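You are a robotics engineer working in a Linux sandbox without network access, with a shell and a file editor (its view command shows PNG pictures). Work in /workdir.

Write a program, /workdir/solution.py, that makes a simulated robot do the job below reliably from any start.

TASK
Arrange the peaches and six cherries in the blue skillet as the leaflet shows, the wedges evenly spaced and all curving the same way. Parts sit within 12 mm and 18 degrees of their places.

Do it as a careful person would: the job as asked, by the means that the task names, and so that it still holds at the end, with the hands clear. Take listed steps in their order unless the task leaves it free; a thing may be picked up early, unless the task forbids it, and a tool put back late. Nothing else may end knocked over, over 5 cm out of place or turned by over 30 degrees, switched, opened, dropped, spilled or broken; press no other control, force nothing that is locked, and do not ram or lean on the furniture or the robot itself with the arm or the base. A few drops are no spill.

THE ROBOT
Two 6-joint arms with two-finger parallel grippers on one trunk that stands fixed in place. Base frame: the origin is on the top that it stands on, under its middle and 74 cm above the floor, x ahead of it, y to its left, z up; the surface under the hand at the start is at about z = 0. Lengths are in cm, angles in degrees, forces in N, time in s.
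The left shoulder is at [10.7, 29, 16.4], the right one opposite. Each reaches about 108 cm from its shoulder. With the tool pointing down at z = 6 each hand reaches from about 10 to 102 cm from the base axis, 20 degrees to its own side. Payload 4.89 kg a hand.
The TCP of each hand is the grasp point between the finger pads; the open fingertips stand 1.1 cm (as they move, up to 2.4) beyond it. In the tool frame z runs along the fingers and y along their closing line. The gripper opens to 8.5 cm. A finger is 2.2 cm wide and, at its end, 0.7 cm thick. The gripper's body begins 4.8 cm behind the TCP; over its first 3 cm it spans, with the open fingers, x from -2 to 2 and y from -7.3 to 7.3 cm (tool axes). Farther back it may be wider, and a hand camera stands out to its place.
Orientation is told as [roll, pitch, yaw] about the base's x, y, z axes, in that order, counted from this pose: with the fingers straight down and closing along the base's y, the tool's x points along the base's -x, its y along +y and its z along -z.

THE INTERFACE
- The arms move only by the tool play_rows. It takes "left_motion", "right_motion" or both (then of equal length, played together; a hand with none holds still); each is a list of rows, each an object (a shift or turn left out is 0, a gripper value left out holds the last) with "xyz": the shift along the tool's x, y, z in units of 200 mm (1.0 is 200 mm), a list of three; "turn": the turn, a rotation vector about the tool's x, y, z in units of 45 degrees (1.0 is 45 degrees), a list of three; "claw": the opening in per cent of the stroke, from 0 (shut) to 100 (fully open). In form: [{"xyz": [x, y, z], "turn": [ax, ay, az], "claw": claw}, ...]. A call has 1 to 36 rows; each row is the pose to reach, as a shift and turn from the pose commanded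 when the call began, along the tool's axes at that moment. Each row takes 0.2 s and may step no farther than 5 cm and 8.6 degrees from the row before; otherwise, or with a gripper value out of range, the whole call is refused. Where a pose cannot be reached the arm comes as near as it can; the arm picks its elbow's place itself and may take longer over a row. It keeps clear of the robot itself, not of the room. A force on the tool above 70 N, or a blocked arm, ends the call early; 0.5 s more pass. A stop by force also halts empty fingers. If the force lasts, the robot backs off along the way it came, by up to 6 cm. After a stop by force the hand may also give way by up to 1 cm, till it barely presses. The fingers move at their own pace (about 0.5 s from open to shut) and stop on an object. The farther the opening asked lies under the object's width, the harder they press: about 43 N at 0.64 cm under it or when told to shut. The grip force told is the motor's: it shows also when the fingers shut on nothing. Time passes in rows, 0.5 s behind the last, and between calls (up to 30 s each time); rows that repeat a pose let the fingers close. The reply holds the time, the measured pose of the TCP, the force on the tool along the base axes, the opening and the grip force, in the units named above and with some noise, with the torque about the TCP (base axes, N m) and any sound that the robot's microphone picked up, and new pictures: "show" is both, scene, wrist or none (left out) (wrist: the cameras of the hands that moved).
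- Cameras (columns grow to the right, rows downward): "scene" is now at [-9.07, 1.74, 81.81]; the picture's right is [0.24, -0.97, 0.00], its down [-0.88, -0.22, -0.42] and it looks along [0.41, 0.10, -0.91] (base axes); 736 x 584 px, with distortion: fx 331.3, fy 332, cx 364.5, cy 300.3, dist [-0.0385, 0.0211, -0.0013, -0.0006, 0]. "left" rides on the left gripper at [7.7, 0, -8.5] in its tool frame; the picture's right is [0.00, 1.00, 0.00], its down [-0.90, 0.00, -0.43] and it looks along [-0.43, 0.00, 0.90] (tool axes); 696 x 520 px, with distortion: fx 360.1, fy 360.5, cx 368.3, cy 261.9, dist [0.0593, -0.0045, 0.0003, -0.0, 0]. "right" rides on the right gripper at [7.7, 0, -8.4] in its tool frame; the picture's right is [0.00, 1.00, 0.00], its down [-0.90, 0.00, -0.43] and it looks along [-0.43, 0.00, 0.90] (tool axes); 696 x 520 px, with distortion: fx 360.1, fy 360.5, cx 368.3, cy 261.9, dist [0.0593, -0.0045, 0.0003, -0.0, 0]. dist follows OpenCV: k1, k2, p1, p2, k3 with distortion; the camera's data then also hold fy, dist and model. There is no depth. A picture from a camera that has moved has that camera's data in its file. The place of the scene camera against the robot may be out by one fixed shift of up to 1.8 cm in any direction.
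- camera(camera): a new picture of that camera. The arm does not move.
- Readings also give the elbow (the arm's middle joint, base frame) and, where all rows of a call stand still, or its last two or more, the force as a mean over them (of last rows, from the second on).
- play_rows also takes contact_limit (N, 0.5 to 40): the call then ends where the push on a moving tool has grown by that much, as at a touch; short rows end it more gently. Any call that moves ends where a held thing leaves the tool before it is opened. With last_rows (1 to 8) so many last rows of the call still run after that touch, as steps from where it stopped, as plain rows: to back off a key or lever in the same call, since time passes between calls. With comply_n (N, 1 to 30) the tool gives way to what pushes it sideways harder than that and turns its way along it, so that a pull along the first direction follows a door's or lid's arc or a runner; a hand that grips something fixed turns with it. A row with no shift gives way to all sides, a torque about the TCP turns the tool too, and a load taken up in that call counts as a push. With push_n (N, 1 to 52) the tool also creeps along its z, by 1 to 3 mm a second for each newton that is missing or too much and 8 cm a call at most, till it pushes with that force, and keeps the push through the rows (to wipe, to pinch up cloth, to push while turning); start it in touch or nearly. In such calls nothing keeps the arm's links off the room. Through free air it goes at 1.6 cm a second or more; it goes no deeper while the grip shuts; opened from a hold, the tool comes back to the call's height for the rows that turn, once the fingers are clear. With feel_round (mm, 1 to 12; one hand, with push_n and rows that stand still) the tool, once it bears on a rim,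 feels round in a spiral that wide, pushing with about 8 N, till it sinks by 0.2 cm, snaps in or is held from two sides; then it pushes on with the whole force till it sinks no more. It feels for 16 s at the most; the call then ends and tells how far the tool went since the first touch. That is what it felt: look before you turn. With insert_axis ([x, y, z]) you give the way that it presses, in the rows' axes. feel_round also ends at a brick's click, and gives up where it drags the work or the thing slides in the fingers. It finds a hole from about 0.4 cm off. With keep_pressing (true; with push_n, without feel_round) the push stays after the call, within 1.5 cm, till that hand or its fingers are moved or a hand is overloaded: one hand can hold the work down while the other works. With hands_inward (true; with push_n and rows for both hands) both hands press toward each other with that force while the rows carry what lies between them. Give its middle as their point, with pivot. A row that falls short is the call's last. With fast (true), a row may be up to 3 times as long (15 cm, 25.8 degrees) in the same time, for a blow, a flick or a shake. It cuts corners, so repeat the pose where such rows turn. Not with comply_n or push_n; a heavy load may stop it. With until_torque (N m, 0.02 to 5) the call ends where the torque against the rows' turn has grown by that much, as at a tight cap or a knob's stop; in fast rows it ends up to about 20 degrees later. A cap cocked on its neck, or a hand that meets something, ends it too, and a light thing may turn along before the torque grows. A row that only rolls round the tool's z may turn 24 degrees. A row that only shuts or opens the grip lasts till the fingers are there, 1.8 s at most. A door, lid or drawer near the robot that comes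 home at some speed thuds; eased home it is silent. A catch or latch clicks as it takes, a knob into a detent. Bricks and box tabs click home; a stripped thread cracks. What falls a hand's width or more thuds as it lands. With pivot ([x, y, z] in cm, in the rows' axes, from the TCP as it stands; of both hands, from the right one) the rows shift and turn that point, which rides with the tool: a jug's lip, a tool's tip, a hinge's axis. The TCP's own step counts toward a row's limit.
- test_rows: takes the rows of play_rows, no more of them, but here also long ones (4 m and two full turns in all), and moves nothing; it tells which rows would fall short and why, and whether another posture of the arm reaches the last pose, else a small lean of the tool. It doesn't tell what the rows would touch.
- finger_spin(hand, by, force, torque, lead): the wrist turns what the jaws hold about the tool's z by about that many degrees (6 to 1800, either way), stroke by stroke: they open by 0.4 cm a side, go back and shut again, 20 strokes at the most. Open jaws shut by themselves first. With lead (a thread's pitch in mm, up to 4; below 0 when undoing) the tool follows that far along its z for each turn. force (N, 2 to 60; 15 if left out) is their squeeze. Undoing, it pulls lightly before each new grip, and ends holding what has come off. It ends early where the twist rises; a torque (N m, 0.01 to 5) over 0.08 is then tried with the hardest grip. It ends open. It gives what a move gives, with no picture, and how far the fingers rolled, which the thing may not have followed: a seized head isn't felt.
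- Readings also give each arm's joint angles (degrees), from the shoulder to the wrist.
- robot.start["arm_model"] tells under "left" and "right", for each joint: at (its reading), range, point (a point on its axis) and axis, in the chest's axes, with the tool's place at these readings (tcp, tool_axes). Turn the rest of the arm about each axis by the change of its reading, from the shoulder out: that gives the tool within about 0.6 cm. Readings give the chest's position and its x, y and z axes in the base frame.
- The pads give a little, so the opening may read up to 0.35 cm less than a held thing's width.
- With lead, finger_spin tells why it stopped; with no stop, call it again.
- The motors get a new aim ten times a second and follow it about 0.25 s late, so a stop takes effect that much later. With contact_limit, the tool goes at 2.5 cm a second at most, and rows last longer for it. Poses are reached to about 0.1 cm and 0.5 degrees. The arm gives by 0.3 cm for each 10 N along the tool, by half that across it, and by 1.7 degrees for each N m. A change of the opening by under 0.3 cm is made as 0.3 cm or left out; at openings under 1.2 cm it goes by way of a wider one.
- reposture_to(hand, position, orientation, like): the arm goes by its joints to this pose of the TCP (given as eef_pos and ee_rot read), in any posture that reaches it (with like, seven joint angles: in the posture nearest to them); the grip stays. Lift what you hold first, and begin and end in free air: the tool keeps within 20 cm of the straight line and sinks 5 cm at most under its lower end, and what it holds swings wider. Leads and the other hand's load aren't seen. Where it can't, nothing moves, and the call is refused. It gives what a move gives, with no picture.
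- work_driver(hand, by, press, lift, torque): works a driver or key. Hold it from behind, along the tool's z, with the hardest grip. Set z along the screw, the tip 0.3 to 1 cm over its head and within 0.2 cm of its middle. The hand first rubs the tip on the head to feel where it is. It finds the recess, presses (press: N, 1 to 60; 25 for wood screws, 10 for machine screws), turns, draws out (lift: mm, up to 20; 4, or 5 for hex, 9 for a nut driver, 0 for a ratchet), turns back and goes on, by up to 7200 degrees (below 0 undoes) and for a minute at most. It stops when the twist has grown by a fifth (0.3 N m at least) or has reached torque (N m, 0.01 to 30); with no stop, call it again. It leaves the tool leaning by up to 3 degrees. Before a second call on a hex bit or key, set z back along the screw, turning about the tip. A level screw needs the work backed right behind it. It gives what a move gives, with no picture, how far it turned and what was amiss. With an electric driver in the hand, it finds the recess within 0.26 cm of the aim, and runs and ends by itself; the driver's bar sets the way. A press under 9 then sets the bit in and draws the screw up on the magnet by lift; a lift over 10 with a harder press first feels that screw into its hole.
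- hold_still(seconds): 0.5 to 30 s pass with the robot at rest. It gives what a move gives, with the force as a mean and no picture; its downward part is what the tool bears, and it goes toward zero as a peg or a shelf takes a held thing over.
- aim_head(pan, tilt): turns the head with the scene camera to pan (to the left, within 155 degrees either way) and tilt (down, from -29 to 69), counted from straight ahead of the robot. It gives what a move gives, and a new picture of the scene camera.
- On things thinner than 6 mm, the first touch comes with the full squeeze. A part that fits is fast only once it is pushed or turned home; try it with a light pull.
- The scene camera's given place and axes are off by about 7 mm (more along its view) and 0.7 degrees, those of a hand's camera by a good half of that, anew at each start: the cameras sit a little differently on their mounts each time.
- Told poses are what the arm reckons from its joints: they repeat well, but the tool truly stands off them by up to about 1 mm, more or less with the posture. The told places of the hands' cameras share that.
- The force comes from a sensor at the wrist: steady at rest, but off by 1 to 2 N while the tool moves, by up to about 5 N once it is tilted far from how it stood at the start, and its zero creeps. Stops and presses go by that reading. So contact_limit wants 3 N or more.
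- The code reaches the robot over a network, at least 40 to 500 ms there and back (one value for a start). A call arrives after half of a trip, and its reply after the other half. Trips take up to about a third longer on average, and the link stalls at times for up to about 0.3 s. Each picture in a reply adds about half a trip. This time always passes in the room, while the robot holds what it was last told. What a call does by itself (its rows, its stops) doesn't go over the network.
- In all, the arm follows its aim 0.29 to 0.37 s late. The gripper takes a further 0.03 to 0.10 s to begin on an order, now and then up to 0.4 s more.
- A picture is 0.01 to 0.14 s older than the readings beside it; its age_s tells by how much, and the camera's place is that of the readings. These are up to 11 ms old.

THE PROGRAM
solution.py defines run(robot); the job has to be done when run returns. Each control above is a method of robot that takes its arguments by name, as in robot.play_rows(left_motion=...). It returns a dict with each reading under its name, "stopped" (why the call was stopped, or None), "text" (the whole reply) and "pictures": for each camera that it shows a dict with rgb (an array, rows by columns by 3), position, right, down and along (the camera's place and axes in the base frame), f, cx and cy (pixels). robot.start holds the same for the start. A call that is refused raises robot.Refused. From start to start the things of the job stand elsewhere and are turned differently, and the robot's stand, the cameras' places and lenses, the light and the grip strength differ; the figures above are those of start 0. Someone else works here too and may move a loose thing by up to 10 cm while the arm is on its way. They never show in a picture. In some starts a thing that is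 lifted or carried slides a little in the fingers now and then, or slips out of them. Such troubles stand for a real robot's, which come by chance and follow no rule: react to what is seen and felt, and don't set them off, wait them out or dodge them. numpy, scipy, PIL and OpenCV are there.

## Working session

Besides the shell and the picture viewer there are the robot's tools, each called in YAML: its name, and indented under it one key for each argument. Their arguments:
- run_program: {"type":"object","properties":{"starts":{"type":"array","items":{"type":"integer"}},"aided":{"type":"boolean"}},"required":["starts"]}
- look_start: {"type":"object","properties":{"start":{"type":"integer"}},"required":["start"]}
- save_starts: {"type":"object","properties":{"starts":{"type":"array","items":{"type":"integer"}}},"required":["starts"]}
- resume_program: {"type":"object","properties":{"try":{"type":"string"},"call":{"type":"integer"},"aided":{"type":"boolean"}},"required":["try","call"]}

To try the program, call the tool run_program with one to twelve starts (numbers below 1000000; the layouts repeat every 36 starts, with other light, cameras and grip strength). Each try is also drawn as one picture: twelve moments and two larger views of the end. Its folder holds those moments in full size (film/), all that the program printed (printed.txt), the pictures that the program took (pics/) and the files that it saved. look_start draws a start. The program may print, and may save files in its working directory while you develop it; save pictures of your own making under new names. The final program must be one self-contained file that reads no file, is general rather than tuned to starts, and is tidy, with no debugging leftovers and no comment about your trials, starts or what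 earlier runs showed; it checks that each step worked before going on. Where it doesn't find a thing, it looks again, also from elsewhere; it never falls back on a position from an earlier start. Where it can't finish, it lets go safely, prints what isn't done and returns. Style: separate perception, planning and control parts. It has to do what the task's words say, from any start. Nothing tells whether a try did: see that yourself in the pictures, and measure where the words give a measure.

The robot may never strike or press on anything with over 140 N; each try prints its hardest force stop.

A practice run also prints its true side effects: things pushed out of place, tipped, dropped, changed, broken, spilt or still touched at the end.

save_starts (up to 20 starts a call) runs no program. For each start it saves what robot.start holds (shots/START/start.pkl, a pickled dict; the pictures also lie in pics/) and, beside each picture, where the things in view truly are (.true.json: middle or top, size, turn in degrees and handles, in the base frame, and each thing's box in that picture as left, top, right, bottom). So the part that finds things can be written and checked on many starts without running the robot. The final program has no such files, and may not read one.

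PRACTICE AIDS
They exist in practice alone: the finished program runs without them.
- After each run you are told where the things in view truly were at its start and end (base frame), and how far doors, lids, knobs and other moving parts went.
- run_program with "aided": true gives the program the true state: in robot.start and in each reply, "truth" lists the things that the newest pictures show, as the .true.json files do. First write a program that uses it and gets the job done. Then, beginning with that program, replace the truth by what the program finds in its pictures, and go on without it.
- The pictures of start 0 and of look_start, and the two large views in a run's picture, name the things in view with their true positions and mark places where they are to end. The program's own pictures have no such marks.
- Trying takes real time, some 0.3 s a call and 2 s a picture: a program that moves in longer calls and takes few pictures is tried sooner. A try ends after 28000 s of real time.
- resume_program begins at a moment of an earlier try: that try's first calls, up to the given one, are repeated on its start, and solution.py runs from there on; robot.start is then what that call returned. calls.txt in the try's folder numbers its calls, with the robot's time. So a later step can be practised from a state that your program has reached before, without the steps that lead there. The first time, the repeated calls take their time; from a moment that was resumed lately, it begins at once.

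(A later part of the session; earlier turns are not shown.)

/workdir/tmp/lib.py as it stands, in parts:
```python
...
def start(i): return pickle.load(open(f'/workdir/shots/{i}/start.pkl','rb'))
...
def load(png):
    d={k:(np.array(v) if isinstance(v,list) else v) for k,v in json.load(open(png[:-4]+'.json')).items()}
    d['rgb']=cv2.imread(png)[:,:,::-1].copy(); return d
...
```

run_program:
  starts: [112,113,114,115,116,117,118,119,120,121]

```text
start 112: the program ran to its end; ended at 637 s after 537 calls; force stops 0; side effects: none; picture: runs/063_start112/film.png
truly, at the start (base frame, cm): peach wedge middle [28.5, 39.3, 1.1], turned -15.0 degrees; peach wedge middle [27.1, 34.0, 1.1], turned -10.0 degrees; peach wedge middle [25.8, 28.7, 1.1], turned -21.0 degrees; peach wedge middle [24.4, 23.4, 1.1], turned -11.0 degrees; peach wedge middle [23.0, 18.1, 1.1], turned -13.0 degrees; peach wedge middle [37.4, 37.0, 1.1], turned -20.0 degrees; peach wedge middle [36.0, 31.7, 1.1], turned -9.0 degrees; peach wedge middle [34.6, 26.4, 1.1], turned -17.0 degrees; peach wedge middle [33.3, 21.0, 1.1], turned -17.0 degrees; peach wedge middle [31.9, 15.7, 1.1], turned -9.0 degrees; peach half middle [24.1, -28.5, 1.7], turned -77.0 degrees; candied cherry middle [23.2, -35.1, 1.3], turned -77.0 degrees; candied cherry middle [24.2, -39.4, 1.3], turned -27.0 degrees; candied cherry middle [25.2, -43.7, 1.3], turned 23.0 degrees; candied cherry middle [27.9, -34.0, 1.3], turned 73.0 degrees; candied cherry middle [28.9, -38.3, 1.3], turned 123.0 degrees
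truly, at the end (base frame, cm): peach wedge middle [36.8, -4.2, 1.5], turned 30.0 degrees; peach wedge middle [21.9, -6.9, 1.5], turned 174.0 degrees; peach wedge middle [33.3, -0.8, 1.5], turned 66.0 degrees; peach wedge middle [28.4, -0.2, 1.5], turned 102.0 degrees; peach wedge middle [24.1, -2.6, 1.5], turned 138.0 degrees; peach wedge middle [37.7, -9.0, 1.5], turned -6.0 degrees; peach wedge middle [22.9, -11.8, 1.5], turned -150.0 degrees; peach wedge middle [26.5, -15.1, 1.5], turned -114.0 degrees; peach wedge middle [31.3, -15.7, 1.5], turned -78.0 degrees; peach wedge middle [35.6, -13.3, 1.5], turned -42.0 degrees; peach half middle [29.9, -7.8, 2.1], turned -58.0 degrees; candied cherry middle [19.8, -9.9, 1.7], turned -64.0 degrees; candied cherry middle [28.7, -18.0, 1.7], turned 72.0 degrees; candied cherry middle [29.8, -7.8, 3.1], turned 68.0 degrees; candied cherry middle [24.3, 1.1, 1.7], turned -180.0 degrees; candied cherry middle [39.1, -12.1, 1.7], turned 80.0 degrees
The fruit lies as the leaflet shows.

start 113: the program ran to its end; ended at 993 s after 780 calls; force stops 0; side effects: none; picture: runs/063_start113/film.png
truly, at the start (base frame, cm): peach wedge middle [26.7, 44.8, 1.1], turned 12.0 degrees; peach wedge middle [27.8, 39.4, 1.1], turned 16.0 degrees; peach wedge middle [28.9, 34.0, 1.1], turned 6.0 degrees; peach wedge middle [30.0, 28.7, 1.1], turned 15.0 degrees; peach wedge middle [31.1, 23.3, 1.1], turned 13.0 degrees; peach wedge middle [35.7, 46.7, 1.1], turned 6.0 degrees; peach wedge middle [36.8, 41.3, 1.1], turned 17.0 degrees; peach wedge middle [37.9, 35.9, 1.1], turned 9.0 degrees; peach wedge middle [39.0, 30.5, 1.1], turned 9.0 degrees; peach wedge middle [40.1, 25.1, 1.1], turned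 17.0 degrees; peach half middle [27.9, -16.3, 1.7], turned -90.0 degrees; candied cherry middle [25.5, -22.5, 1.3], turned -90.0 degrees; candied cherry middle [25.4, -26.9, 1.3], turned -40.0 degrees; candied cherry middle [25.4, -31.3, 1.3], turned 10.0 degrees; candied cherry middle [30.3, -22.6, 1.3], turned 60.0 degrees; candied cherry middle [30.2, -27.0, 1.3], turned 110.0 degrees
truly, at the end (base frame, cm): peach wedge middle [38.2, 9.1, 1.5], turned 66.0 degrees; peach wedge middle [33.4, 9.7, 1.5], turned 102.0 degrees; peach wedge middle [27.9, -1.6, 1.5], turned -150.0 degrees; peach wedge middle [28.9, 7.1, 1.5], turned 138.0 degrees; peach wedge middle [27.2, 3.1, 1.5], turned 174.0 degrees; peach wedge middle [41.7, 5.8, 1.5], turned 30.0 degrees; peach wedge middle [31.5, -4.9, 1.5], turned -114.0 degrees; peach wedge middle [36.3, -5.5, 1.5], turned -77.0 degrees; peach wedge middle [42.5, 1.1, 1.5], turned -6.0 degrees; peach wedge middle [40.5, -3.2, 1.5], turned -42.0 degrees; peach half middle [34.9, 2.2, 2.1], turned -82.0 degrees; candied cherry middle [44.3, -2.2, 1.7], turned -149.0 degrees; candied cherry middle [24.8, -0.1, 1.7], turned -31.0 degrees; candied cherry middle [33.9, -8.3, 1.7], turned 61.0 degrees; candied cherry middle [41.9, 9.7, 1.7], turned 77.0 degrees; candied cherry middle [29.8, 11.0, 1.7], turned -159.0 degrees
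Trouble: the peach wedge slipped out of the jaws.
Trouble: a fingertip met something on its way down.
Trouble: the peach wedge slipped out of the jaws.
The fruit lies as the leaflet shows.

start 114: the program ran to its end; ended at 795 s after 599 calls; force stops 0; side effects: none; picture: runs/063_start114/film.png
truly, at the start (base frame, cm): peach wedge middle [30.2, 42.3, 1.1], turned -5.0 degrees; peach wedge middle [29.8, 36.8, 1.1], turned 0.0 degrees; peach wedge middle [29.3, 31.3, 1.1], turned -11.0 degrees; peach wedge middle [28.9, 25.8, 1.1], turned -1.0 degrees; peach wedge middle [28.4, 20.4, 1.1], turned -3.0 degrees; peach wedge middle [39.4, 41.5, 1.1], turned -10.0 degrees; peach wedge middle [38.9, 36.1, 1.1], turned 1.0 degrees; peach wedge middle [38.5, 30.6, 1.1], turned -7.0 degrees; peach wedge middle [38.0, 25.1, 1.1], turned -7.0 degrees; peach wedge middle [37.6, 19.6, 1.1], turned 1.0 degrees; peach half middle [26.5, -21.7, 1.7], turned -93.0 degrees; candied cherry middle [23.8, -27.7, 1.3], turned -93.0 degrees; candied cherry middle [23.5, -32.1, 1.3], turned -43.0 degrees; candied cherry middle [23.3, -36.5, 1.3], turned 7.0 degrees; candied cherry middle [28.6, -28.0, 1.3], turned 57.0 degrees; candied cherry middle [28.3, -32.4, 1.3], turned 107.0 degrees
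truly, at the end (base frame, cm): peach wedge middle [22.0, -2.1, 1.5], turned 174.0 degrees; peach wedge middle [24.1, 2.4, 1.5], turned 138.0 degrees; peach wedge middle [36.5, 0.6, 1.5], turned 30.0 degrees; peach wedge middle [28.4, 4.7, 1.5], turned 102.0 degrees; peach wedge middle [33.3, 4.1, 1.5], turned 66.0 degrees; peach wedge middle [23.1, -6.8, 1.5], turned -150.0 degrees; peach wedge middle [37.6, -4.1, 1.5], turned -6.0 degrees; peach wedge middle [26.3, -10.2, 1.5], turned -114.0 degrees; peach wedge middle [31.2, -10.7, 1.5], turned 102.0 degrees; peach wedge middle [35.6, -8.6, 1.5], turned -42.0 degrees; peach half middle [30.0, -2.8, 2.1], turned -76.0 degrees; candied cherry middle [39.5, -7.4, 1.7], turned -160.0 degrees; candied cherry middle [19.9, -5.0, 1.7], turned -29.0 degrees; candied cherry middle [28.8, -13.1, 1.7], turned 73.0 degrees; candied cherry middle [36.9, 4.7, 1.7], turned 63.0 degrees; candied cherry middle [24.8, 6.0, 1.7], turned -164.0 degrees
Trouble: the peach wedge slipped out of the jaws.
Trouble: the peach wedge slipped out of the jaws.
The fruit lies as the leaflet shows.

start 115: the program ran to its end; ended at 2211 s after 2057 calls; force stops 0; side effects: pw wedge broken; pw wedge broken; pw wedge broken; pw half broken; picture: runs/063_start115/film.png
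truly, at the start (base frame, cm): peach wedge middle [21.9, 34.5, 1.1], turned 16.0 degrees; peach wedge middle [23.0, 29.1, 1.1], turned 6.0 degrees; peach wedge middle [24.1, 23.7, 1.1], turned 15.0 degrees; peach wedge middle [25.2, 18.3, 1.1], turned 13.0 degrees; peach wedge middle [29.7, 41.7, 1.1], turned 6.0 degrees; peach wedge middle [30.9, 36.4, 1.1], turned 17.0 degrees; peach wedge middle [32.0, 31.0, 1.1], turned 9.0 degrees; peach wedge middle [33.1, 25.6, 1.1], turned 9.0 degrees; peach wedge middle [34.2, 20.2, 1.1], turned 17.0 degrees; peach half middle [42.8, -30.4, 1.7], turned -124.0 degrees; candied cherry middle [37.3, -34.2, 1.3], turned -124.0 degrees; candied cherry middle [34.8, -37.8, 1.3], turned -74.0 degrees; candied cherry middle [32.3, -41.4, 1.3], turned -24.0 degrees; candied cherry middle [41.2, -36.9, 1.3], turned 26.0 degrees; candied cherry middle [38.7, -40.5, 1.3], turned 76.0 degrees; candied cherry middle [36.2, -44.1, 1.3], turned 126.0 degrees
truly, at the end (base frame, cm): peach wedge middle [20.7, 39.9, 1.1], turned 12.0 degrees; peach wedge middle [21.9, 34.5, 1.1], turned 16.0 degrees; peach wedge middle [23.0, 29.1, 1.1], turned 6.0 degrees; peach wedge middle [24.1, 23.7, 1.1], turned 15.0 degrees; peach wedge middle [25.2, 18.3, 1.1], turned 13.0 degrees; peach wedge middle [40.4, -8.2, 1.5], turned -42.0 degrees; peach wedge middle [29.6, 38.0, 1.1], turned 0.0 degrees; peach wedge middle [42.6, -4.0, 1.5], turned -6.0 degrees; peach wedge middle [33.3, 23.9, 1.1], turned 38.0 degrees; peach wedge middle [34.2, 20.2, 1.1], turned 17.0 degrees; peach half middle [34.6, -3.2, 2.1], turned -42.0 degrees; candied cherry middle [37.3, -34.2, 1.3], turned -124.0 degrees; candied cherry middle [34.8, -37.8, 1.3], turned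 -74.0 degrees; candied cherry middle [32.3, -41.4, 1.3], turned -24.0 degrees; candied cherry middle [41.2, -36.9, 1.3], turned 26.0 degrees; candied cherry middle [38.7, -40.5, 1.3], turned 76.0 degrees
Trouble: the jaws did not get the peach half.
Trouble: the jaws did not get the peach half.
Trouble: the jaws did not get the peach half.
Trouble: the jaws did not get the peach half.
Trouble: the jaws did not get the peach half.
Trouble: the jaws did not get the peach half.
Trouble: the jaws did not get the peach half.
Trouble: the jaws did not get the peach half.
Trouble: the jaws did not get the peach half.
Trouble: the jaws did not get the peach half.
Trouble: the jaws did not get the peach half.
Trouble: the peach half slipped out of the jaws.
Trouble: the jaws did not get the peach half.
Trouble: the jaws did not get the peach half.
Trouble: the jaws did not get the peach half.
Trouble: the jaws did not get the peach wedge.
Trouble: the peach wedge does not lie as it should.
Trouble: the peach wedge does not lie as it should.
Trouble: the peach wedge does not lie as it should.
Trouble: the peach wedge does not lie as it should.
Trouble: the peach wedge does not lie as it should.
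Trouble: the peach wedge does not lie as it should.
Trouble: the peach wedge does not lie as it should.
Trouble: the jaws did not get the peach wedge.
Trouble: the peach wedge does not lie as it should.
Trouble: the peach wedge does not lie as it should.
Trouble: the peach wedge does not lie as it should.
Trouble: the peach wedge does not lie as it should.
Trouble: the peach wedge does not lie as it should.
Trouble: the peach wedge does not lie as it should.
Trouble: the peach wedge does not lie as it should.
Trouble: the peach wedge does not lie as it should.
Trouble: the peach wedge does not lie as it should.
Trouble: the peach wedge does not lie as it should.
Trouble: the peach wedge does not lie as it should.
Trouble: the peach wedge does not lie as it should.
Trouble: the peach wedge does not lie as it should.
Trouble: the peach wedge does not lie as it should.
Trouble: the peach wedge does not lie as it should.
Trouble: the peach wedge does not lie as it should.
Trouble: the peach wedge does not lie as it should.
Trouble: the peach wedge does not lie as it should.
Trouble: the peach wedge does not lie as it should.
Trouble: the peach wedge does not lie as it should.
Trouble: the peach wedge does not lie as it should.
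Trouble: the peach wedge does not lie as it should.
Not done: 8 of 10 places for a peach wedge are not filled; 6 of 6 places for a cherry are not filled.

start 116: the program ran to its end; ended at 724 s after 533 calls; force stops 0; side effects: none; picture: runs/063_start116/film.png
truly, at the start (base frame, cm): peach wedge middle [31.0, 54.3, 1.1], turned -1.0 degrees; peach wedge middle [31.0, 48.8, 1.1], turned 4.0 degrees; peach wedge middle [30.9, 43.3, 1.1], turned -7.0 degrees; peach wedge middle [30.8, 37.8, 1.1], turned 3.0 degrees; peach wedge middle [30.8, 32.3, 1.1], turned 1.0 degrees; peach wedge middle [40.2, 54.2, 1.1], turned -6.0 degrees; peach wedge middle [40.2, 48.7, 1.1], turned 5.0 degrees; peach wedge middle [40.1, 43.2, 1.1], turned -3.0 degrees; peach wedge middle [40.0, 37.7, 1.1], turned -3.0 degrees; peach wedge middle [40.0, 32.2, 1.1], turned 5.0 degrees; peach half middle [22.3, -9.6, 1.7], turned -108.0 degrees; candied cherry middle [18.2, -14.8, 1.3], turned -108.0 degrees; candied cherry middle [16.8, -19.0, 1.3], turned -58.0 degrees; candied cherry middle [15.5, -23.2, 1.3], turned -8.0 degrees; candied cherry middle [22.7, -16.3, 1.3], turned 42.0 degrees; candied cherry middle [21.4, -20.5, 1.3], turned 92.0 degrees
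truly, at the end (base frame, cm): peach wedge middle [31.6, 0.0, 1.5], turned -114.0 degrees; peach wedge middle [27.9, 3.2, 1.5], turned -150.0 degrees; peach wedge middle [27.1, 7.9, 1.5], turned 174.0 degrees; peach wedge middle [38.0, 14.0, 1.5], turned 66.0 degrees; peach wedge middle [41.7, 10.7, 1.5], turned 30.0 degrees; peach wedge middle [36.3, -0.7, 1.5], turned -78.0 degrees; peach wedge middle [42.5, 5.9, 1.5], turned -6.0 degrees; peach wedge middle [33.4, 14.4, 1.5], turned 102.0 degrees; peach wedge middle [29.2, 12.3, 1.5], turned 139.0 degrees; peach wedge middle [40.5, 1.6, 1.5], turned -42.0 degrees; peach half middle [35.0, 7.2, 2.1], turned -110.0 degrees; candied cherry middle [29.6, 15.8, 1.7], turned -60.0 degrees; candied cherry middle [35.0, 7.2, 3.1], turned -76.0 degrees; candied cherry middle [33.7, -3.3, 1.7], turned 47.0 degrees; candied cherry middle [41.8, 14.6, 1.7], turned 40.0 degrees; candied cherry middle [44.2, 2.7, 1.7], turned 12.0 degrees
Trouble: the peach wedge slipped out of the jaws.
Trouble: the peach wedge slipped out of the jaws.
The fruit lies as the leaflet shows.

start 117: the program ran to its end; ended at 828 s after 757 calls; force stops 0; side effects: none; picture: runs/063_start117/film.png
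truly, at the start (base frame, cm): peach wedge middle [29.7, 39.4, 1.1], turned 8.0 degrees; peach wedge middle [30.5, 34.0, 1.1], turned 13.0 degrees; peach wedge middle [31.3, 28.5, 1.1], turned 2.0 degrees; peach wedge middle [32.1, 23.1, 1.1], turned 12.0 degrees; peach wedge middle [32.9, 17.7, 1.1], turned 10.0 degrees; peach wedge middle [38.8, 40.8, 1.1], turned 3.0 degrees; peach wedge middle [39.6, 35.3, 1.1], turned 14.0 degrees; peach wedge middle [40.4, 29.9, 1.1], turned 6.0 degrees; peach wedge middle [41.2, 24.4, 1.1], turned 6.0 degrees; peach wedge middle [42.0, 19.0, 1.1], turned 14.0 degrees; peach half middle [22.0, -21.2, 1.7], turned -85.0 degrees; candied cherry middle [20.1, -27.6, 1.3], turned -85.0 degrees; candied cherry middle [20.4, -32.0, 1.3], turned -35.0 degrees; candied cherry middle [20.8, -36.4, 1.3], turned 15.0 degrees; candied cherry middle [24.9, -27.2, 1.3], turned 65.0 degrees; candied cherry middle [25.2, -31.6, 1.3], turned 115.0 degrees
truly, at the end (base frame, cm): peach wedge middle [29.1, 2.5, 1.5], turned 138.0 degrees; peach wedge middle [26.8, -1.9, 1.5], turned 174.0 degrees; peach wedge middle [38.2, 4.1, 1.5], turned 66.0 degrees; peach wedge middle [33.4, 4.7, 1.5], turned 102.0 degrees; peach wedge middle [31.4, -10.1, 1.5], turned -114.0 degrees; peach wedge middle [27.8, -6.7, 1.5], turned -150.0 degrees; peach wedge middle [41.6, 0.7, 1.5], turned 30.0 degrees; peach wedge middle [42.7, -4.0, 1.5], turned -6.0 degrees; peach wedge middle [36.3, -10.8, 1.5], turned -78.0 degrees; peach wedge middle [40.5, -8.5, 1.5], turned -42.0 degrees; peach half middle [34.9, -2.8, 2.1], turned -84.0 degrees; candied cherry middle [34.9, -2.8, 3.1], turned -120.0 degrees; candied cherry middle [24.8, -4.9, 1.7], turned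 -20.0 degrees; candied cherry middle [33.7, -13.1, 1.7], turned 86.0 degrees; candied cherry middle [41.9, 4.7, 1.7], turned 60.0 degrees; candied cherry middle [29.8, 6.0, 1.7], turned -151.0 degrees
Trouble: the peach wedge slipped out of the jaws.
Trouble: the peach wedge slipped out of the jaws.
Trouble: the peach wedge slipped out of the jaws.
The fruit lies as the leaflet shows.

start 118: the program ran to its end; ended at 641 s after 564 calls; force stops 0; side effects: none; picture: runs/063_start118/film.png
truly, at the start (base frame, cm): peach wedge middle [25.9, 41.8, 1.1], turned -15.0 degrees; peach wedge middle [24.4, 36.5, 1.1], turned -11.0 degrees; peach wedge middle [23.0, 31.2, 1.1], turned -21.0 degrees; peach wedge middle [21.6, 25.8, 1.1], turned -12.0 degrees; peach wedge middle [20.2, 20.5, 1.1], turned -14.0 degrees; peach wedge middle [34.8, 39.4, 1.1], turned -20.0 degrees; peach wedge middle [33.3, 34.1, 1.1], turned -9.0 degrees; peach wedge middle [31.9, 28.8, 1.1], turned -17.0 degrees; peach wedge middle [30.5, 23.5, 1.1], turned -18.0 degrees; peach wedge middle [29.1, 18.2, 1.1], turned -9.0 degrees; peach half middle [33.1, -29.4, 1.7], turned -72.0 degrees; candied cherry middle [32.7, -36.0, 1.3], turned -72.0 degrees; candied cherry middle [34.1, -40.2, 1.3], turned -22.0 degrees; candied cherry middle [35.5, -44.4, 1.3], turned 28.0 degrees; candied cherry middle [37.3, -34.5, 1.3], turned 78.0 degrees; candied cherry middle [38.7, -38.7, 1.3], turned 128.0 degrees
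truly, at the end (base frame, cm): peach wedge middle [28.1, -6.9, 1.5], turned -150.0 degrees; peach wedge middle [29.3, 2.3, 1.5], turned 138.0 degrees; peach wedge middle [27.4, -2.1, 1.5], turned 174.0 degrees; peach wedge middle [33.6, 4.6, 1.5], turned 102.0 degrees; peach wedge middle [38.3, 3.9, 1.5], turned 66.0 degrees; peach wedge middle [31.6, -10.1, 1.5], turned -114.0 degrees; peach wedge middle [41.9, 0.6, 1.5], turned 30.0 degrees; peach wedge middle [36.2, -10.8, 1.5], turned -78.0 degrees; peach wedge middle [40.6, -8.6, 1.5], turned -42.0 degrees; peach wedge middle [42.6, -4.1, 1.5], turned -6.0 degrees; peach half middle [35.0, -3.1, 2.1], turned -44.0 degrees; candied cherry middle [33.8, -13.3, 1.7], turned -8.0 degrees; candied cherry middle [24.7, -5.2, 1.7], turned -5.0 degrees; candied cherry middle [35.0, -3.1, 3.1], turned 155.0 degrees; candied cherry middle [44.2, -7.3, 1.7], turned 65.0 degrees; candied cherry middle [29.7, 5.8, 1.7], turned -130.0 degrees
The fruit lies as the leaflet shows.

start 119: the program ran to its end; ended at 1140 s after 967 calls; force stops 0; side effects: none; picture: runs/063_start119/film.png
truly, at the start (base frame, cm): peach wedge middle [24.4, 39.8, 1.1], turned -1.0 degrees; peach wedge middle [24.3, 34.3, 1.1], turned 3.0 degrees; peach wedge middle [24.2, 28.8, 1.1], turned -7.0 degrees; peach wedge middle [24.1, 23.3, 1.1], turned 2.0 degrees; peach wedge middle [24.0, 17.8, 1.1], turned 0.0 degrees; peach wedge middle [33.6, 39.7, 1.1], turned -6.0 degrees; peach wedge middle [33.5, 34.2, 1.1], turned 5.0 degrees; peach wedge middle [33.4, 28.7, 1.1], turned -3.0 degrees; peach wedge middle [33.3, 23.2, 1.1], turned -4.0 degrees; peach wedge middle [33.2, 17.7, 1.1], turned 5.0 degrees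; peach half middle [26.6, -21.3, 1.7], turned -106.0 degrees; candied cherry middle [22.6, -26.5, 1.3], turned -106.0 degrees; candied cherry middle [21.4, -30.8, 1.3], turned -56.0 degrees; candied cherry middle [20.1, -35.0, 1.3], turned -6.0 degrees; candied cherry middle [27.2, -27.9, 1.3], turned 44.0 degrees; candied cherry middle [26.0, -32.1, 1.3], turned 94.0 degrees
truly, at the end (base frame, cm): peach wedge middle [33.5, 4.6, 1.5], turned 101.0 degrees; peach wedge middle [29.3, 2.5, 1.5], turned 137.0 degrees; peach wedge middle [28.1, -6.6, 1.5], turned -150.0 degrees; peach wedge middle [27.3, -1.9, 1.5], turned 174.0 degrees; peach wedge middle [38.2, 4.0, 1.5], turned 66.0 degrees; peach wedge middle [41.5, 0.7, 1.5], turned 30.0 degrees; peach wedge middle [31.7, -9.8, 1.5], turned -114.0 degrees; peach wedge middle [36.3, -10.5, 1.5], turned -78.0 degrees; peach wedge middle [42.6, -3.9, 1.5], turned -5.0 degrees; peach wedge middle [40.5, -8.2, 1.5], turned -42.0 degrees; peach half middle [35.0, -2.8, 2.1], turned -98.0 degrees; candied cherry middle [29.7, 5.9, 1.7], turned -49.0 degrees; candied cherry middle [24.7, -5.3, 1.7], turned -45.0 degrees; candied cherry middle [33.8, -13.2, 1.7], turned 14.0 degrees; candied cherry middle [41.7, 4.6, 1.7], turned 61.0 degrees; candied cherry middle [44.4, -7.1, 1.7], turned 49.0 degrees
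The fruit lies as the leaflet shows.

start 120: the program ran to its end; ended at 786 s after 534 calls; force stops 0; side effects: none; picture: runs/063_start120/film.png
truly, at the start (base frame, cm): peach wedge middle [29.7, 36.5, 1.1], turned -20.0 degrees; peach wedge middle [27.7, 31.3, 1.1], turned -16.0 degrees; peach wedge middle [25.8, 26.2, 1.1], turned -26.0 degrees; peach wedge middle [23.9, 21.0, 1.1], turned -17.0 degrees; peach wedge middle [22.0, 15.8, 1.1], turned -19.0 degrees; peach wedge middle [38.3, 33.3, 1.1], turned -26.0 degrees; peach wedge middle [36.4, 28.1, 1.1], turned -15.0 degrees; peach wedge middle [34.4, 22.9, 1.1], turned -23.0 degrees; peach wedge middle [32.5, 17.8, 1.1], turned -23.0 degrees; peach wedge middle [30.6, 12.6, 1.1], turned -15.0 degrees; peach half middle [22.6, -28.9, 1.7], turned -85.0 degrees; candied cherry middle [20.8, -35.3, 1.3], turned -85.0 degrees; candied cherry middle [21.2, -39.7, 1.3], turned -35.0 degrees; candied cherry middle [21.6, -44.1, 1.3], turned 15.0 degrees; candied cherry middle [25.6, -34.9, 1.3], turned 65.0 degrees; candied cherry middle [26.0, -39.3, 1.3], turned 115.0 degrees
truly, at the end (base frame, cm): peach wedge middle [33.2, -0.9, 1.5], turned 66.0 degrees; peach wedge middle [22.3, -7.0, 1.5], turned 175.0 degrees; peach wedge middle [36.8, -4.2, 1.5], turned 30.0 degrees; peach wedge middle [28.3, -0.1, 1.5], turned 102.0 degrees; peach wedge middle [24.1, -2.6, 1.5], turned 138.0 degrees; peach wedge middle [37.7, -9.2, 1.5], turned -6.0 degrees; peach wedge middle [22.8, -11.9, 1.5], turned -150.0 degrees; peach wedge middle [26.4, -15.1, 1.5], turned -114.0 degrees; peach wedge middle [31.3, -15.9, 1.5], turned -78.0 degrees; peach wedge middle [35.5, -13.6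, 1.5], turned -42.0 degrees; peach half middle [30.0, -7.8, 2.1], turned -68.0 degrees; candied cherry middle [30.0, -7.8, 3.2], turned -92.0 degrees; candied cherry middle [28.7, -18.2, 1.7], turned 84.0 degrees; candied cherry middle [19.8, -10.0, 1.7], turned 16.0 degrees; candied cherry middle [36.6, -0.2, 1.7], turned 99.0 degrees; candied cherry middle [38.9, -12.2, 1.7], turned -55.0 degrees
Trouble: the peach wedge slipped out of the jaws.
The fruit lies as the leaflet shows.

start 121: the program ran to its end; ended at 525 s after 429 calls; force stops 0; side effects: none; picture: runs/063_start121/film.png
truly, at the start (base frame, cm): peach wedge middle [34.7, 39.4, 1.1], turned 2.0 degrees; peach wedge middle [34.9, 33.9, 1.1], turned 7.0 degrees; peach wedge middle [35.2, 28.4, 1.1], turned -4.0 degrees; peach wedge middle [35.4, 22.9, 1.1], turned 6.0 degrees; peach wedge middle [35.7, 17.4, 1.1], turned 4.0 degrees; peach wedge middle [43.9, 39.8, 1.1], turned -3.0 degrees; peach wedge middle [44.1, 34.3, 1.1], turned 8.0 degrees; peach wedge middle [44.4, 28.8, 1.1], turned 0.0 degrees; peach wedge middle [44.6, 23.3, 1.1], turned 0.0 degrees; peach wedge middle [44.8, 17.8, 1.1], turned 8.0 degrees; peach half middle [24.8, -20.9, 1.7], turned -93.0 degrees; candied cherry middle [22.0, -26.9, 1.3], turned -93.0 degrees; candied cherry middle [21.8, -31.3, 1.3], turned -43.0 degrees; candied cherry middle [21.6, -35.7, 1.3], turned 7.0 degrees; candied cherry middle [26.8, -27.2, 1.3], turned 57.0 degrees; candied cherry middle [26.6, -31.6, 1.3], turned 107.0 degrees
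truly, at the end (base frame, cm): peach wedge middle [29.2, 2.3, 1.5], turned 138.0 degrees; peach wedge middle [33.7, 4.6, 1.5], turned 102.0 degrees; peach wedge middle [27.1, -2.0, 1.5], turned 174.0 degrees; peach wedge middle [38.4, 4.0, 1.5], turned 66.0 degrees; peach wedge middle [41.9, 0.7, 1.5], turned 30.0 degrees; peach wedge middle [28.0, -6.9, 1.5], turned -150.0 degrees; peach wedge middle [31.7, -10.3, 1.5], turned -114.0 degrees; peach wedge middle [42.6, -4.1, 1.5], turned -6.0 degrees; peach wedge middle [36.5, -10.9, 1.5], turned -78.0 degrees; peach wedge middle [40.7, -8.5, 1.5], turned -42.0 degrees; peach half middle [35.0, -2.9, 2.1], turned -88.0 degrees; candied cherry middle [44.3, -7.2, 1.7], turned -169.0 degrees; candied cherry middle [24.7, -5.2, 1.7], turned -43.0 degrees; candied cherry middle [33.7, -13.2, 1.7], turned 76.0 degrees; candied cherry middle [41.7, 4.6, 1.7], turned 75.0 degrees; candied cherry middle [29.7, 5.8, 1.7], turned -179.0 degrees
The fruit lies as the leaflet shows.
```

```bash
cd /workdir; ls runs/063_start115 | head; head -60 runs/063_start115/calls.txt | cut -c1-220
```

```text
calls.txt
film
film.png
pics
printed.txt
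solution.py
1 1.0 s play_rows
2 2.1 s play_rows
3 3.2 s play_rows
4 3.5 s test_rows
5 5.8 s play_rows
6 6.8 s play_rows
7 7.1 s test_rows
8 8.7 s play_rows
9 10.0 s aim_head
10 10.3 s test_rows
11 10.6 s test_rows
12 14.0 s play_rows
13 14.2 s camera
14 14.6 s test_rows
15 14.9 s test_rows
16 16.6 s play_rows
17 16.8 s camera
18 17.1 s test_rows
19 17.3 s test_rows
20 25.2 s play_rows
21 25.5 s camera
22 25.8 s test_rows
23 26.1 s test_rows
24 30.5 s play_rows
25 30.8 s camera
26 31.9 s test_rows
27 32.1 s test_rows
28 35.5 s play_rows
29 35.8 s camera
30 36.1 s test_rows
31 36.4 s test_rows
32 38.2 s play_rows
33 38.5 s camera
34 41.2 s play_rows
35 41.4 s test_rows
36 43.2 s play_rows
37 43.5 s test_rows
38 43.7 s test_rows
39 47.1 s play_rows
40 47.4 s camera
41 47.7 s test_rows
42 47.9 s test_rows
43 49.5 s play_rows
44 49.7 s camera
45 50.1 s test_rows
46 50.3 s test_rows
47 54.6 s play_rows
48 54.8 s camera
49 55.1 s test_rows
50 55.3 s test_rows
51 62.6 s play_rows
52 62.8 s camera
53 63.7 s test_rows
54 63.9 s test_rows
55 66.8 s play_rows
56 67.0 s camera
57 67.4 s test_rows
58 67.6 s test_rows
59 69.3 s play_rows
60 69.5 s camera
```

View /workdir/runs/063_start115/film.png

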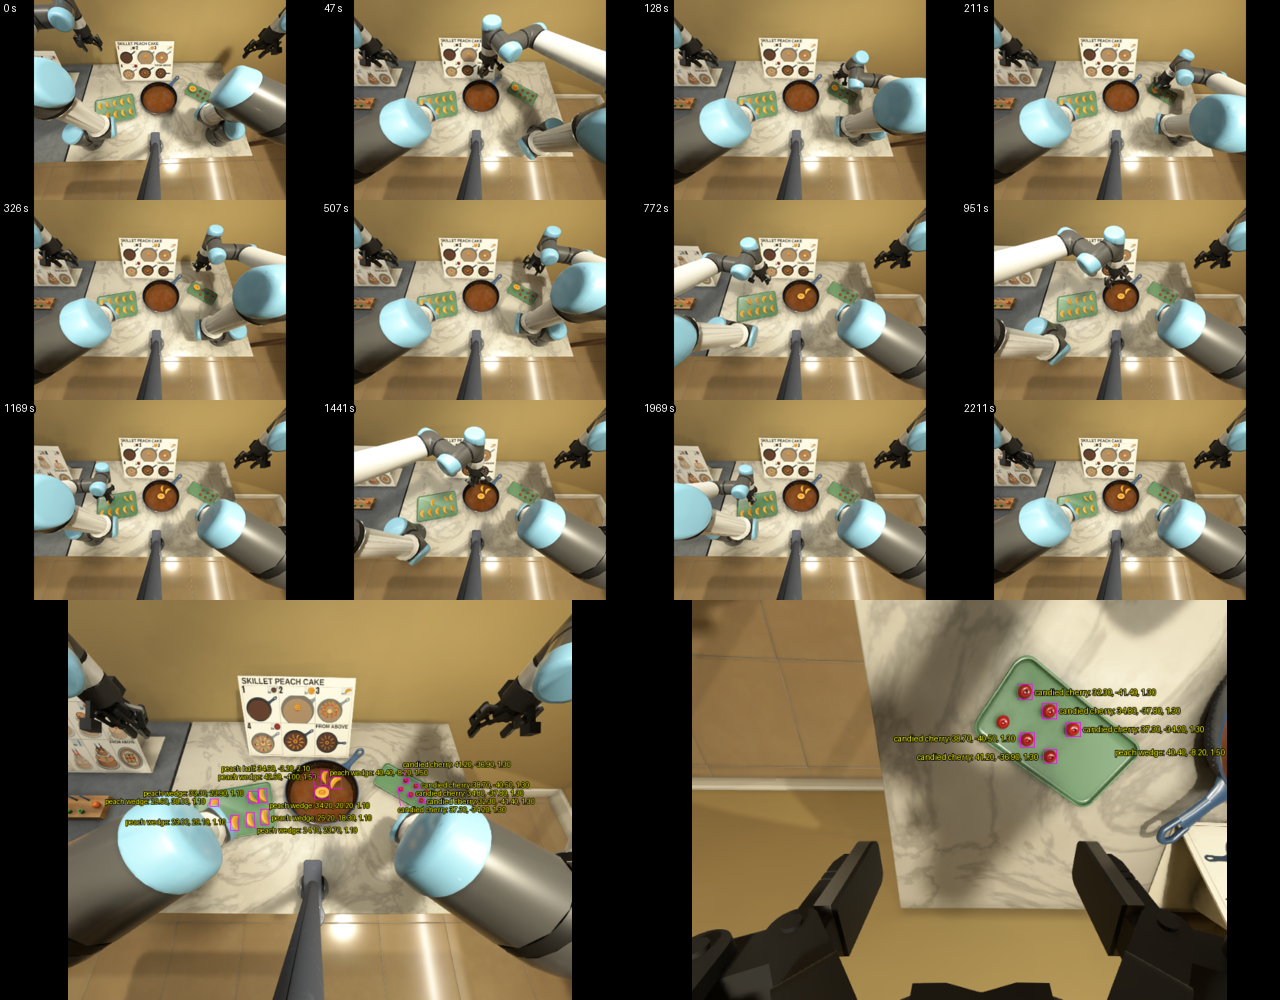

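```bash
cd /workdir; cat tmp/seq.py; sed -n 60,130p runs/063_start115/calls.txt | cut -c1-200 | tr '\n' ';'; echo; ls runs/063_start115/pics | wc -l; ls runs/063_start115/pics | head -40 | tr '\n' ' '; sed -n 1,70p src/20_things.py
```

```text
import sys,json,glob
D='/workdir/runs/%s/'%sys.argv[1]; a=int(sys.argv[2])
C=[l.split() for l in open(D+'calls.txt')]
P=sorted((int(f.split('/')[-1].split('_')[0]),f) for f in glob.glob(D+'pics/*.json') if '/000_' not in f)
out='';prev=0;k=0
for c in C:
    t=float(c[1]); w=c[3][0]
    if w in 'ca':
        n,f=P[k]; k+=1
        if int(c[0])>=a: out+=' | %s#%d%s[%.0f %.0f %.0f]'%(c[0],n,f.split('_')[-1][0],*json.load(open(f))['position'])
    elif w=='p' and int(c[0])>=a: out+=' %.1f'%(t-prev)
    prev=t
print(out)
60 69.5 s camera;61 70.2 s test_rows;62 70.4 s test_rows;63 70.6 s test_rows;64 73.4 s play_rows;65 73.7 s camera;66 77.8 s play_rows;67 79.0 s play_rows;68 80.9 s play_rows;69 82.0 s play_rows;70 83.7 s play_rows;71 83.8 s test_rows;72 84.0 s test_rows;73 87.1 s play_rows;74 87.4 s camera;75 87.7 s test_rows;76 87.9 s test_rows;77 89.6 s play_rows;78 89.8 s camera;79 90.3 s test_rows;80 90.5 s test_rows;81 94.0 s play_rows;82 94.3 s camera;83 94.6 s test_rows;84 94.8 s test_rows;85 96.5 s play_rows;86 96.7 s camera;87 97.3 s test_rows;88 97.6 s test_rows;89 97.8 s test_rows;90 100.7 s play_rows;91 100.9 s camera;92 105.0 s play_rows;93 106.3 s play_rows;94 107.6 s play_rows;95 108.6 s play_rows;96 110.5 s play_rows;97 110.7 s test_rows;98 111.0 s test_rows;99 114.1 s play_rows;100 114.3 s camera;101 114.6 s test_rows;102 114.9 s test_rows;103 116.6 s play_rows;104 116.8 s camera;105 117.4 s test_rows;106 117.6 s test_rows;107 121.1 s play_rows;108 121.3 s camera;109 121.6 s test_rows;110 121.8 s test_rows;111 123.5 s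 play_rows;112 123.7 s camera;113 124.9 s test_rows;114 125.0 s test_rows;115 128.1 s play_rows;116 132.0 s play_rows;117 133.1 s play_rows;118 134.4 s play_rows;119 138.0 s play_rows;120 139.8 s play_rows;121 141.4 s play_rows;122 141.7 s test_rows;123 141.9 s test_rows;124 143.8 s play_rows;125 145.2 s play_rows;126 145.5 s camera;127 145.8 s test_rows;128 146.0 s test_rows;129 148.1 s play_rows;130 148.3 s camera;
766
000_left.json 000_left.png 000_right.json 000_right.png 000_scene.json 000_scene.png 010_scene.json 010_scene.png 014_left.json 014_left.png 019_left.json 019_left.png 024_left.json 024_left.png 029_left.json 029_left.png 033_left.json 033_left.png 038_left.json 038_left.png 047_right.json 047_right.png 051_right.json 051_right.png 056_right.json 056_right.png 061_right.json 061_right.png 065_right.json 065_right.png 070_right.json 070_right.png 075_right.json 075_right.png 086_right.json 086_right.png 091_right.json 091_right.png 095_right.json 095_right.png 

# ======================================================================================
# The things and the leaflet's pattern
# ======================================================================================

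RIM_RADIUS, RIM_HEIGHT, RIM_WIDTH = 13.52, 4.5, 0.35
CARAMEL_RADIUS, CARAMEL_HEIGHT = 12.15, 0.9
HANDLE_REACH, HANDLE_HEIGHT, HANDLE_TOP = 25.8, 4.5, 5.9
TRAY_FLOOR, TRAY_RIM_HEIGHT = 0.5, 1.3
STRAYING = 12.0  # how far from the dishes fruit is looked for


def wedge_surface():
    """A wedge that lies on a cut face, its length along x and its rounded back toward +y."""
    x = np.linspace(-3.0, 3.0, 13)[:, None]
    outer = np.sqrt(3.24 ** 2 - x ** 2) - 0.68
    inner = np.minimum(outer, 0.63 * (1 - (x / 3.0) ** 2))
    radius = np.hstack([inner, (inner + outer) / 2, outer, outer, outer, outer, (inner + outer) / 2, inner])
    angle = np.radians([0, 0, 0, 17, 33, 50, 50, 50])
    return np.dstack([x + 0 * radius, radius * np.cos(angle) - 1.28, radius * np.sin(angle)])


def round_surface(profile):
    """The body that a list of (radius, height) sweeps about the vertical."""
    return np.array([around(20) * radius + UP * height for radius, height in profile])


@dataclass(frozen=True, eq=False)
class Kind:
    """A kind of fruit: its shape (as rings of points) and the openings of the jaws for it."""
    name: str
    surface: np.ndarray
    middle: float
    least_area: float
    least_agreement: float
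    open_gap: float
    near_gap: float
    held_gap: float
    asked_gap: float
    release_gap: float


HALF = Kind('peach half', round_surface([(0.9, 0), (1.9, 0.6), (2.55, 1.4), (2.8, 2.3), (1.5, 2.3)]),
            middle=1.2, least_area=11.5, least_agreement=-0.15,
            open_gap=7.0, near_gap=5.8, held_gap=5.1, asked_gap=4.7, release_gap=6.6)
WEDGE = Kind('peach wedge', wedge_surface(),
             middle=0.6, least_area=2.5, least_agreement=0.5,
             open_gap=3.0, near_gap=1.9, held_gap=1.55, asked_gap=1.25, release_gap=2.4)
CHERRY = Kind('cherry', round_surface([(0.35, 0), (0.72, 0.35), (0.87, 0.85), (0.72, 1.35), (0.35, 1.65)]),
              middle=0.85, least_area=0.6, least_agreement=0.25,
              open_gap=2.8, near_gap=2.15, held_gap=1.7, asked_gap=1.45, release_gap=2.3)
HOLLOW_RADIUS, HOLLOW_FLOOR = 1.5, 1.4


@dataclass(eq=False)
class Piece:
    """A piece of fruit, or a place for one. `at` lies under its middle, level with its lowest point.

    A piece lies askew if it is propped up or turned over. A wedge can rest on its rounded back like a boat.
    """
    kind: Kind
    at: np.ndarray
    yaw: float = 0.0
    roll: float = 0.0
    pitch: float = 0.0
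    askew: bool = False

    @property
    def is_boat(self):
```

save_starts:
  starts: [115]

```text
shots/115: start.pkl, pics/000_scene.true.json, pics/000_right.true.json, pics/000_left.true.json
```

```bash
cd /workdir; cat runs/063_start115/pics/075_right.json; echo; python3 tmp/seq.py 063_start115 55 | cut -c1-3500; python3 - <<'EOF'
import pickle,json,glob
for s in ('115','0','1','2'):
    try:
        d=pickle.load(open(f'/workdir/shots/{s}/start.pkl','rb'))
    except Exception as e:
        print(s,e); continue
    print(s,{k:v for k,v in d.items() if 'gap' in k or 'gripper' in k})
    t=json.load(open(f'/workdir/shots/{s}/pics/000_scene.true.json'))
    t=t if isinstance(t,list) else t.get('things',t)
    seen=set()
    for x in t:
        n=x.get('name')
        if n not in seen:
            seen.add(n); print('  ',json.dumps(x)[:200])
EOF
```

```text
{"position": [35.26, -32.47, 19.49], "right": [-0.3062, 0.952, 0.0027], "down": [0.8589, 0.2751, 0.432], "along": [0.4105, 0.1346, -0.9019], "f": 360.1, "cx": 368.3, "cy": 261.9, "fy": 360.5, "dist": [0.0593, -0.0045, 0.0003, -0.0, 0], "model": "radial", "age_s": 0.044}
 2.9 | 56#65r[34 -26 34] 1.7 | 60#70r[28 -34 34] 2.8 | 65#75r[35 -32 19] 4.1 1.2 1.9 1.1 1.7 3.1 | 74#86r[33 -12 34] 1.7 | 78#91r[26 -5 34] 3.5 | 82#95r[35 -27 34] 1.7 | 86#100r[30 -35 34] 2.9 | 91#106r[35 -33 19] 4.1 1.3 1.3 1.0 1.9 3.1 | 100#117r[33 -12 34] 1.7 | 104#121r[26 -5 35] 3.5 | 108#126r[35 -27 34] 1.7 | 112#130r[30 -35 34] 3.1 3.9 1.1 1.3 3.6 1.8 1.6 1.9 1.4 | 126#146r[41 -30 25] 2.1 | 130#151r[28 -26 24] 1.9 | 134#155r[33 -41 25] 1.9 | 139#161r[33 -33 19] 4.2 1.2 1.3 1.0 1.8 2.8 | 148#171r[33 -12 34] 1.7 | 152#175r[26 -5 34] 3.5 | 156#180r[35 -27 34] 1.7 | 160#184r[30 -35 34] 2.8 | 165#189r[33 -33 19] 4.2 1.3 1.3 1.0 1.7 2.9 |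 174#199r[33 -12 34] 1.6 | 178#204r[26 -5 34] 3.4 | 182#208r[35 -27 35] 1.6 | 186#212r[30 -35 34] 6.5 3.8 1.0 1.3 3.7 1.7 1.7 8.1 1.9 1.7 | 201#230r[42 -30 24] 4.0 | 205#234r[44 -30 24] 7.5 | 209#239r[51 -22 25] 6.3 | 214#244r[35 -33 20] 4.2 1.3 1.2 1.7 1.7 3.1 | 223#254r[33 -12 34] 1.8 | 227#258r[26 -5 34] 3.5 | 231#263r[35 -27 34] 1.7 | 235#267r[30 -35 34] 3.3 | 240#272r[35 -33 19] 4.1 1.3 1.5 1.0 1.7 3.3 | 249#282r[33 -12 34] 1.7 | 253#286r[26 -5 34] 3.4 | 257#290r[35 -27 34] 1.7 | 261#294r[30 -35 34] 3.4 4.2 1.1 3.6 1.9 1.7 1.6 | 273#308r[42 -32 24] 1.9 | 277#312r[29 -27 24] 1.9 | 281#316r[34 -42 24] 2.0 | 286#321r[36 -34 19] 4.2 1.3 1.2 1.8 1.6 3.1 | 295#331r[33 -12 34] 1.7 | 299#335r[26 -5 34] 3.5 | 303#339r[35 -27 34] 1.6 | 307#343r[30 -35 34] 2.8 | 312#349r[36 -34 19] 4.2 1.3 1.3 1.0 1.7 3.1 | 321#358r[33 -12 34] 1.7 | 325#362r[26 -5 34] 3.5 | 329#367r[35 -27 34] 1.6 | 333#371r[30 -35 34] 2.7 3.8 1.0 1.3 3.7 1.1 1.6 2.7 1.4 | 347#386r[41 -31 25] 1.9 | 351#390r[29 -27 24] 1.9 | 355#394r[33 -42 24] 2.0 | 360#399r[34 -33 20] 4.1 1.3 1.2 1.7 1.7 3.0 | 369#409r[33 -12 35] 1.7 | 373#413r[26 -5 35] 3.6 | 377#417r[35 -27 34] 1.7 | 381#421r[30 -35 34] 2.8 | 386#426r[34 -33 19] 4.2 1.2 1.2 1.7 1.7 3.0 | 395#436r[33 -12 34] 1.6 | 399#440r[26 -5 34] 3.5 | 403#444r[35 -27 34] 1.7 | 407#448r[30 -35 34] 6.5 4.3 1.0 1.3 3.7 1.7 1.9 8.1 1.9 1.7 | 422#464r[43 -31 24] 4.2 | 426#469r[43 -33 25] 7.1 | 430#473r[52 -23 24] 6.2 | 435#478r[36 -34 20] 4.2 1.2 1.3 1.8 1.6 3.1 | 444#488r[33 -12 34] 1.7 | 448#492r[26 -5 34] 3.5 | 452#496r[35 -27 34] 1.7 | 456#500r[30 -35 34] 2.9 | 461#505r[36 -34 19] 4.1 1.3 1.3 1.8 1.1 2.9 1.2 | 471#515r[33 -12 34] 1.7 | 475#520r[26 -5 34] 3.5 | 479#524r[35 -27 34] 1.7 | 483#528r[30 -35 34] 3.6 | 488#533r[33 -12 19] 4.1 1.2 1.3 1.7 1.7 2.1 | 497#542r[33 -12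 34] 1.7 | 501#546r[26 -5 34] 3.5 | 505#551r[35 -27 34] 1.6 | 509#555r[30 -35 34] 3.7 | 514#560r[33 -12 19] 4.0 1.1 1.2 1.7 1.8 2.2 | 523#569r[33 -12 34] 1.6 | 527#573r[26 -5 34] 3.4 | 531#577r[35 -27 34] 1.7 | 535#582r[30 -35 34] 5.0 4.1 1.1 3.7 1.8 2.3 1.6 | 547#594r[40 -7 24] 1.9 | 551#598r[26 -9 24] 1.9 | 555#602r[38 -20 24] 1.8 | 560#607r[35 -12 19] 4.0 1.3 1.2 1.8 1.6 2.0 | 569#617r[33 -12 34] 1.7 | 573#621r[26 -5 34] 3.5 | 577#625r[35 -27 34] 1.7 | 581#629r[30 -35 34] 3.2 | 586#634r[34 -10 19] 4.0 1.3 1.4 1.7 2.0 | 593#642r[30 -9 19] 4.0 1.3 1.7 | 597#646r[30 -9 20] 1.9 1.2 | 602#651r[33 -12 34] 1.7 | 606#655r[26 -5 34] 1.8 4.2 6.5 | 614#663l[37 48 19] 4.0 2.3 1.1 1.7 1.5 1.9 1.9 4.3 | 624#674l[50 -9 19] 4.2 1.3 1.8 | 628#678l[50 -9 19] 4.5 | 634#684l[29 25 21] 4.3 1.1 1.2 2.9 1.1 1.8 1.7 1.5 | 645#696l[33 26 24] 1.9 | 649#700l[27 38 24] 1.9 | 653#704l[19 25 24] 2.9 | 658#709l[26 32 19] 4.0 2.2 1.1 1.7 1.5 2.1 1.0 1.9 2.9 1.6 | 671#722l[26 -5 34] 1.6 | 675#726l[34 -12 34] 3.1 | 679#730l[21 24 34] 1.6 | 683#735l[19 33 34] 2.4 | 68
115 {'left_finger_gap': 8.53, 'left_gripper_force': 0.0, 'right_finger_gap': 8.53, 'right_gripper_force': 0.1}
   {"name": "peach wedge", "centre": [21.9, 34.5, 1.1], "size": [6.2, 2.6, 2.1], "yaw": 16.0, "tilt": 25, "foot_top_z": [-0.4, 2.6], "box": [210, 327, 220, 343]}
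   {"name": "peach half", "centre": [42.8, -30.4, 1.7], "size": [5.6, 5.6, 2.3], "yaw": -124.0, "tilt": 0, "foot_top_z": [0.5, 2.8], "box": [453, 251, 473, 269]}
   {"name": "candied cherry", "centre": [37.3, -34.2, 1.3], "size": [1.9, 1.9, 1.7], "yaw": -124.0, "tilt": 0, "foot_top_z": [0.5, 2.2], "box": [475, 275, 483, 282]}
0 {'left_finger_gap': 8.51, 'left_gripper_force': 0.0, 'right_finger_gap': 8.51, 'right_gripper_force': 0.1}
   {"name": "peach wedge", "centre": [35.4, 42.4, 1.1], "size": [6.2, 2.6, 2.1], "yaw": -12.0, "tilt": 25, "foot_top_z": [-0.4, 2.6], "box": [262, 237, 277, 255]}
   {"name": "peach half", "centre": [14.7, -14.0, 1.7], "size": [5.6, 5.6, 2.3], "yaw": -54.0, "tilt": 0, "foot_top_z": [0.5, 2.8], "box": [441, 346, 464, 369]}
   {"name": "candied cherry", "centre": [16.3, -20.4, 1.3], "size": [1.9, 1.9, 1.7], "yaw": -54.0, "tilt": 0, "foot_top_z": [0.5, 2.2], "box": [474, 355, 482, 362]}
1 {'left_finger_gap': 8.53, 'left_gripper_force': 0.2, 'right_finger_gap': 8.53, 'right_gripper_force': 0.1}
   {"name": "peach wedge", "centre": [30.7, 53.1, 1.1], "size": [6.2, 2.6, 2.1], "yaw": -3.0, "tilt": 25, "foot_top_z": [-0.4, 2.6]}
   {"name": "peach half", "centre": [24.2, -17.9, 1.7], "size": [5.6, 5.6, 2.3], "yaw": -118.0, "tilt": 0, "foot_top_z": [0.5, 2.8], "box": [482, 358, 506, 381]}
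   {"name": "candied cherry", "centre": [19.2, -22.3, 1.3], "size": [1.9, 1.9, 1.7], "yaw": -118.0, "tilt": 0, "foot_top_z": [0.5, 2.2], "box": [504, 392, 513, 401]}
2 {'left_finger_gap': 8.52, 'left_gripper_force': 0.0, 'right_finger_gap': 8.52, 'right_gripper_force': 0.1}
   {"name": "peach wedge", "centre": [25.0, 37.8, 1.1], "size": [6.2, 2.6, 2.1], "yaw": -5.0, "tilt": 25, "foot_top_z": [-0.4, 2.6], "box": [217, 298, 228, 305]}
   {"name": "peach half", "centre": [34.6, -24.1, 1.7], "size": [5.6, 5.6, 2.3], "yaw": -62.0, "tilt": 0, "foot_top_z": [0.5, 2.8], "box": [459, 278, 482, 299]}
   {"name": "candied cherry", "centre": [35.4, -30.7, 1.3], "size": [1.9, 1.9, 1.7], "yaw": -62.0, "tilt": 0, "foot_top_z": [0.5, 2.2], "box": [491, 285, 498, 293]}
```

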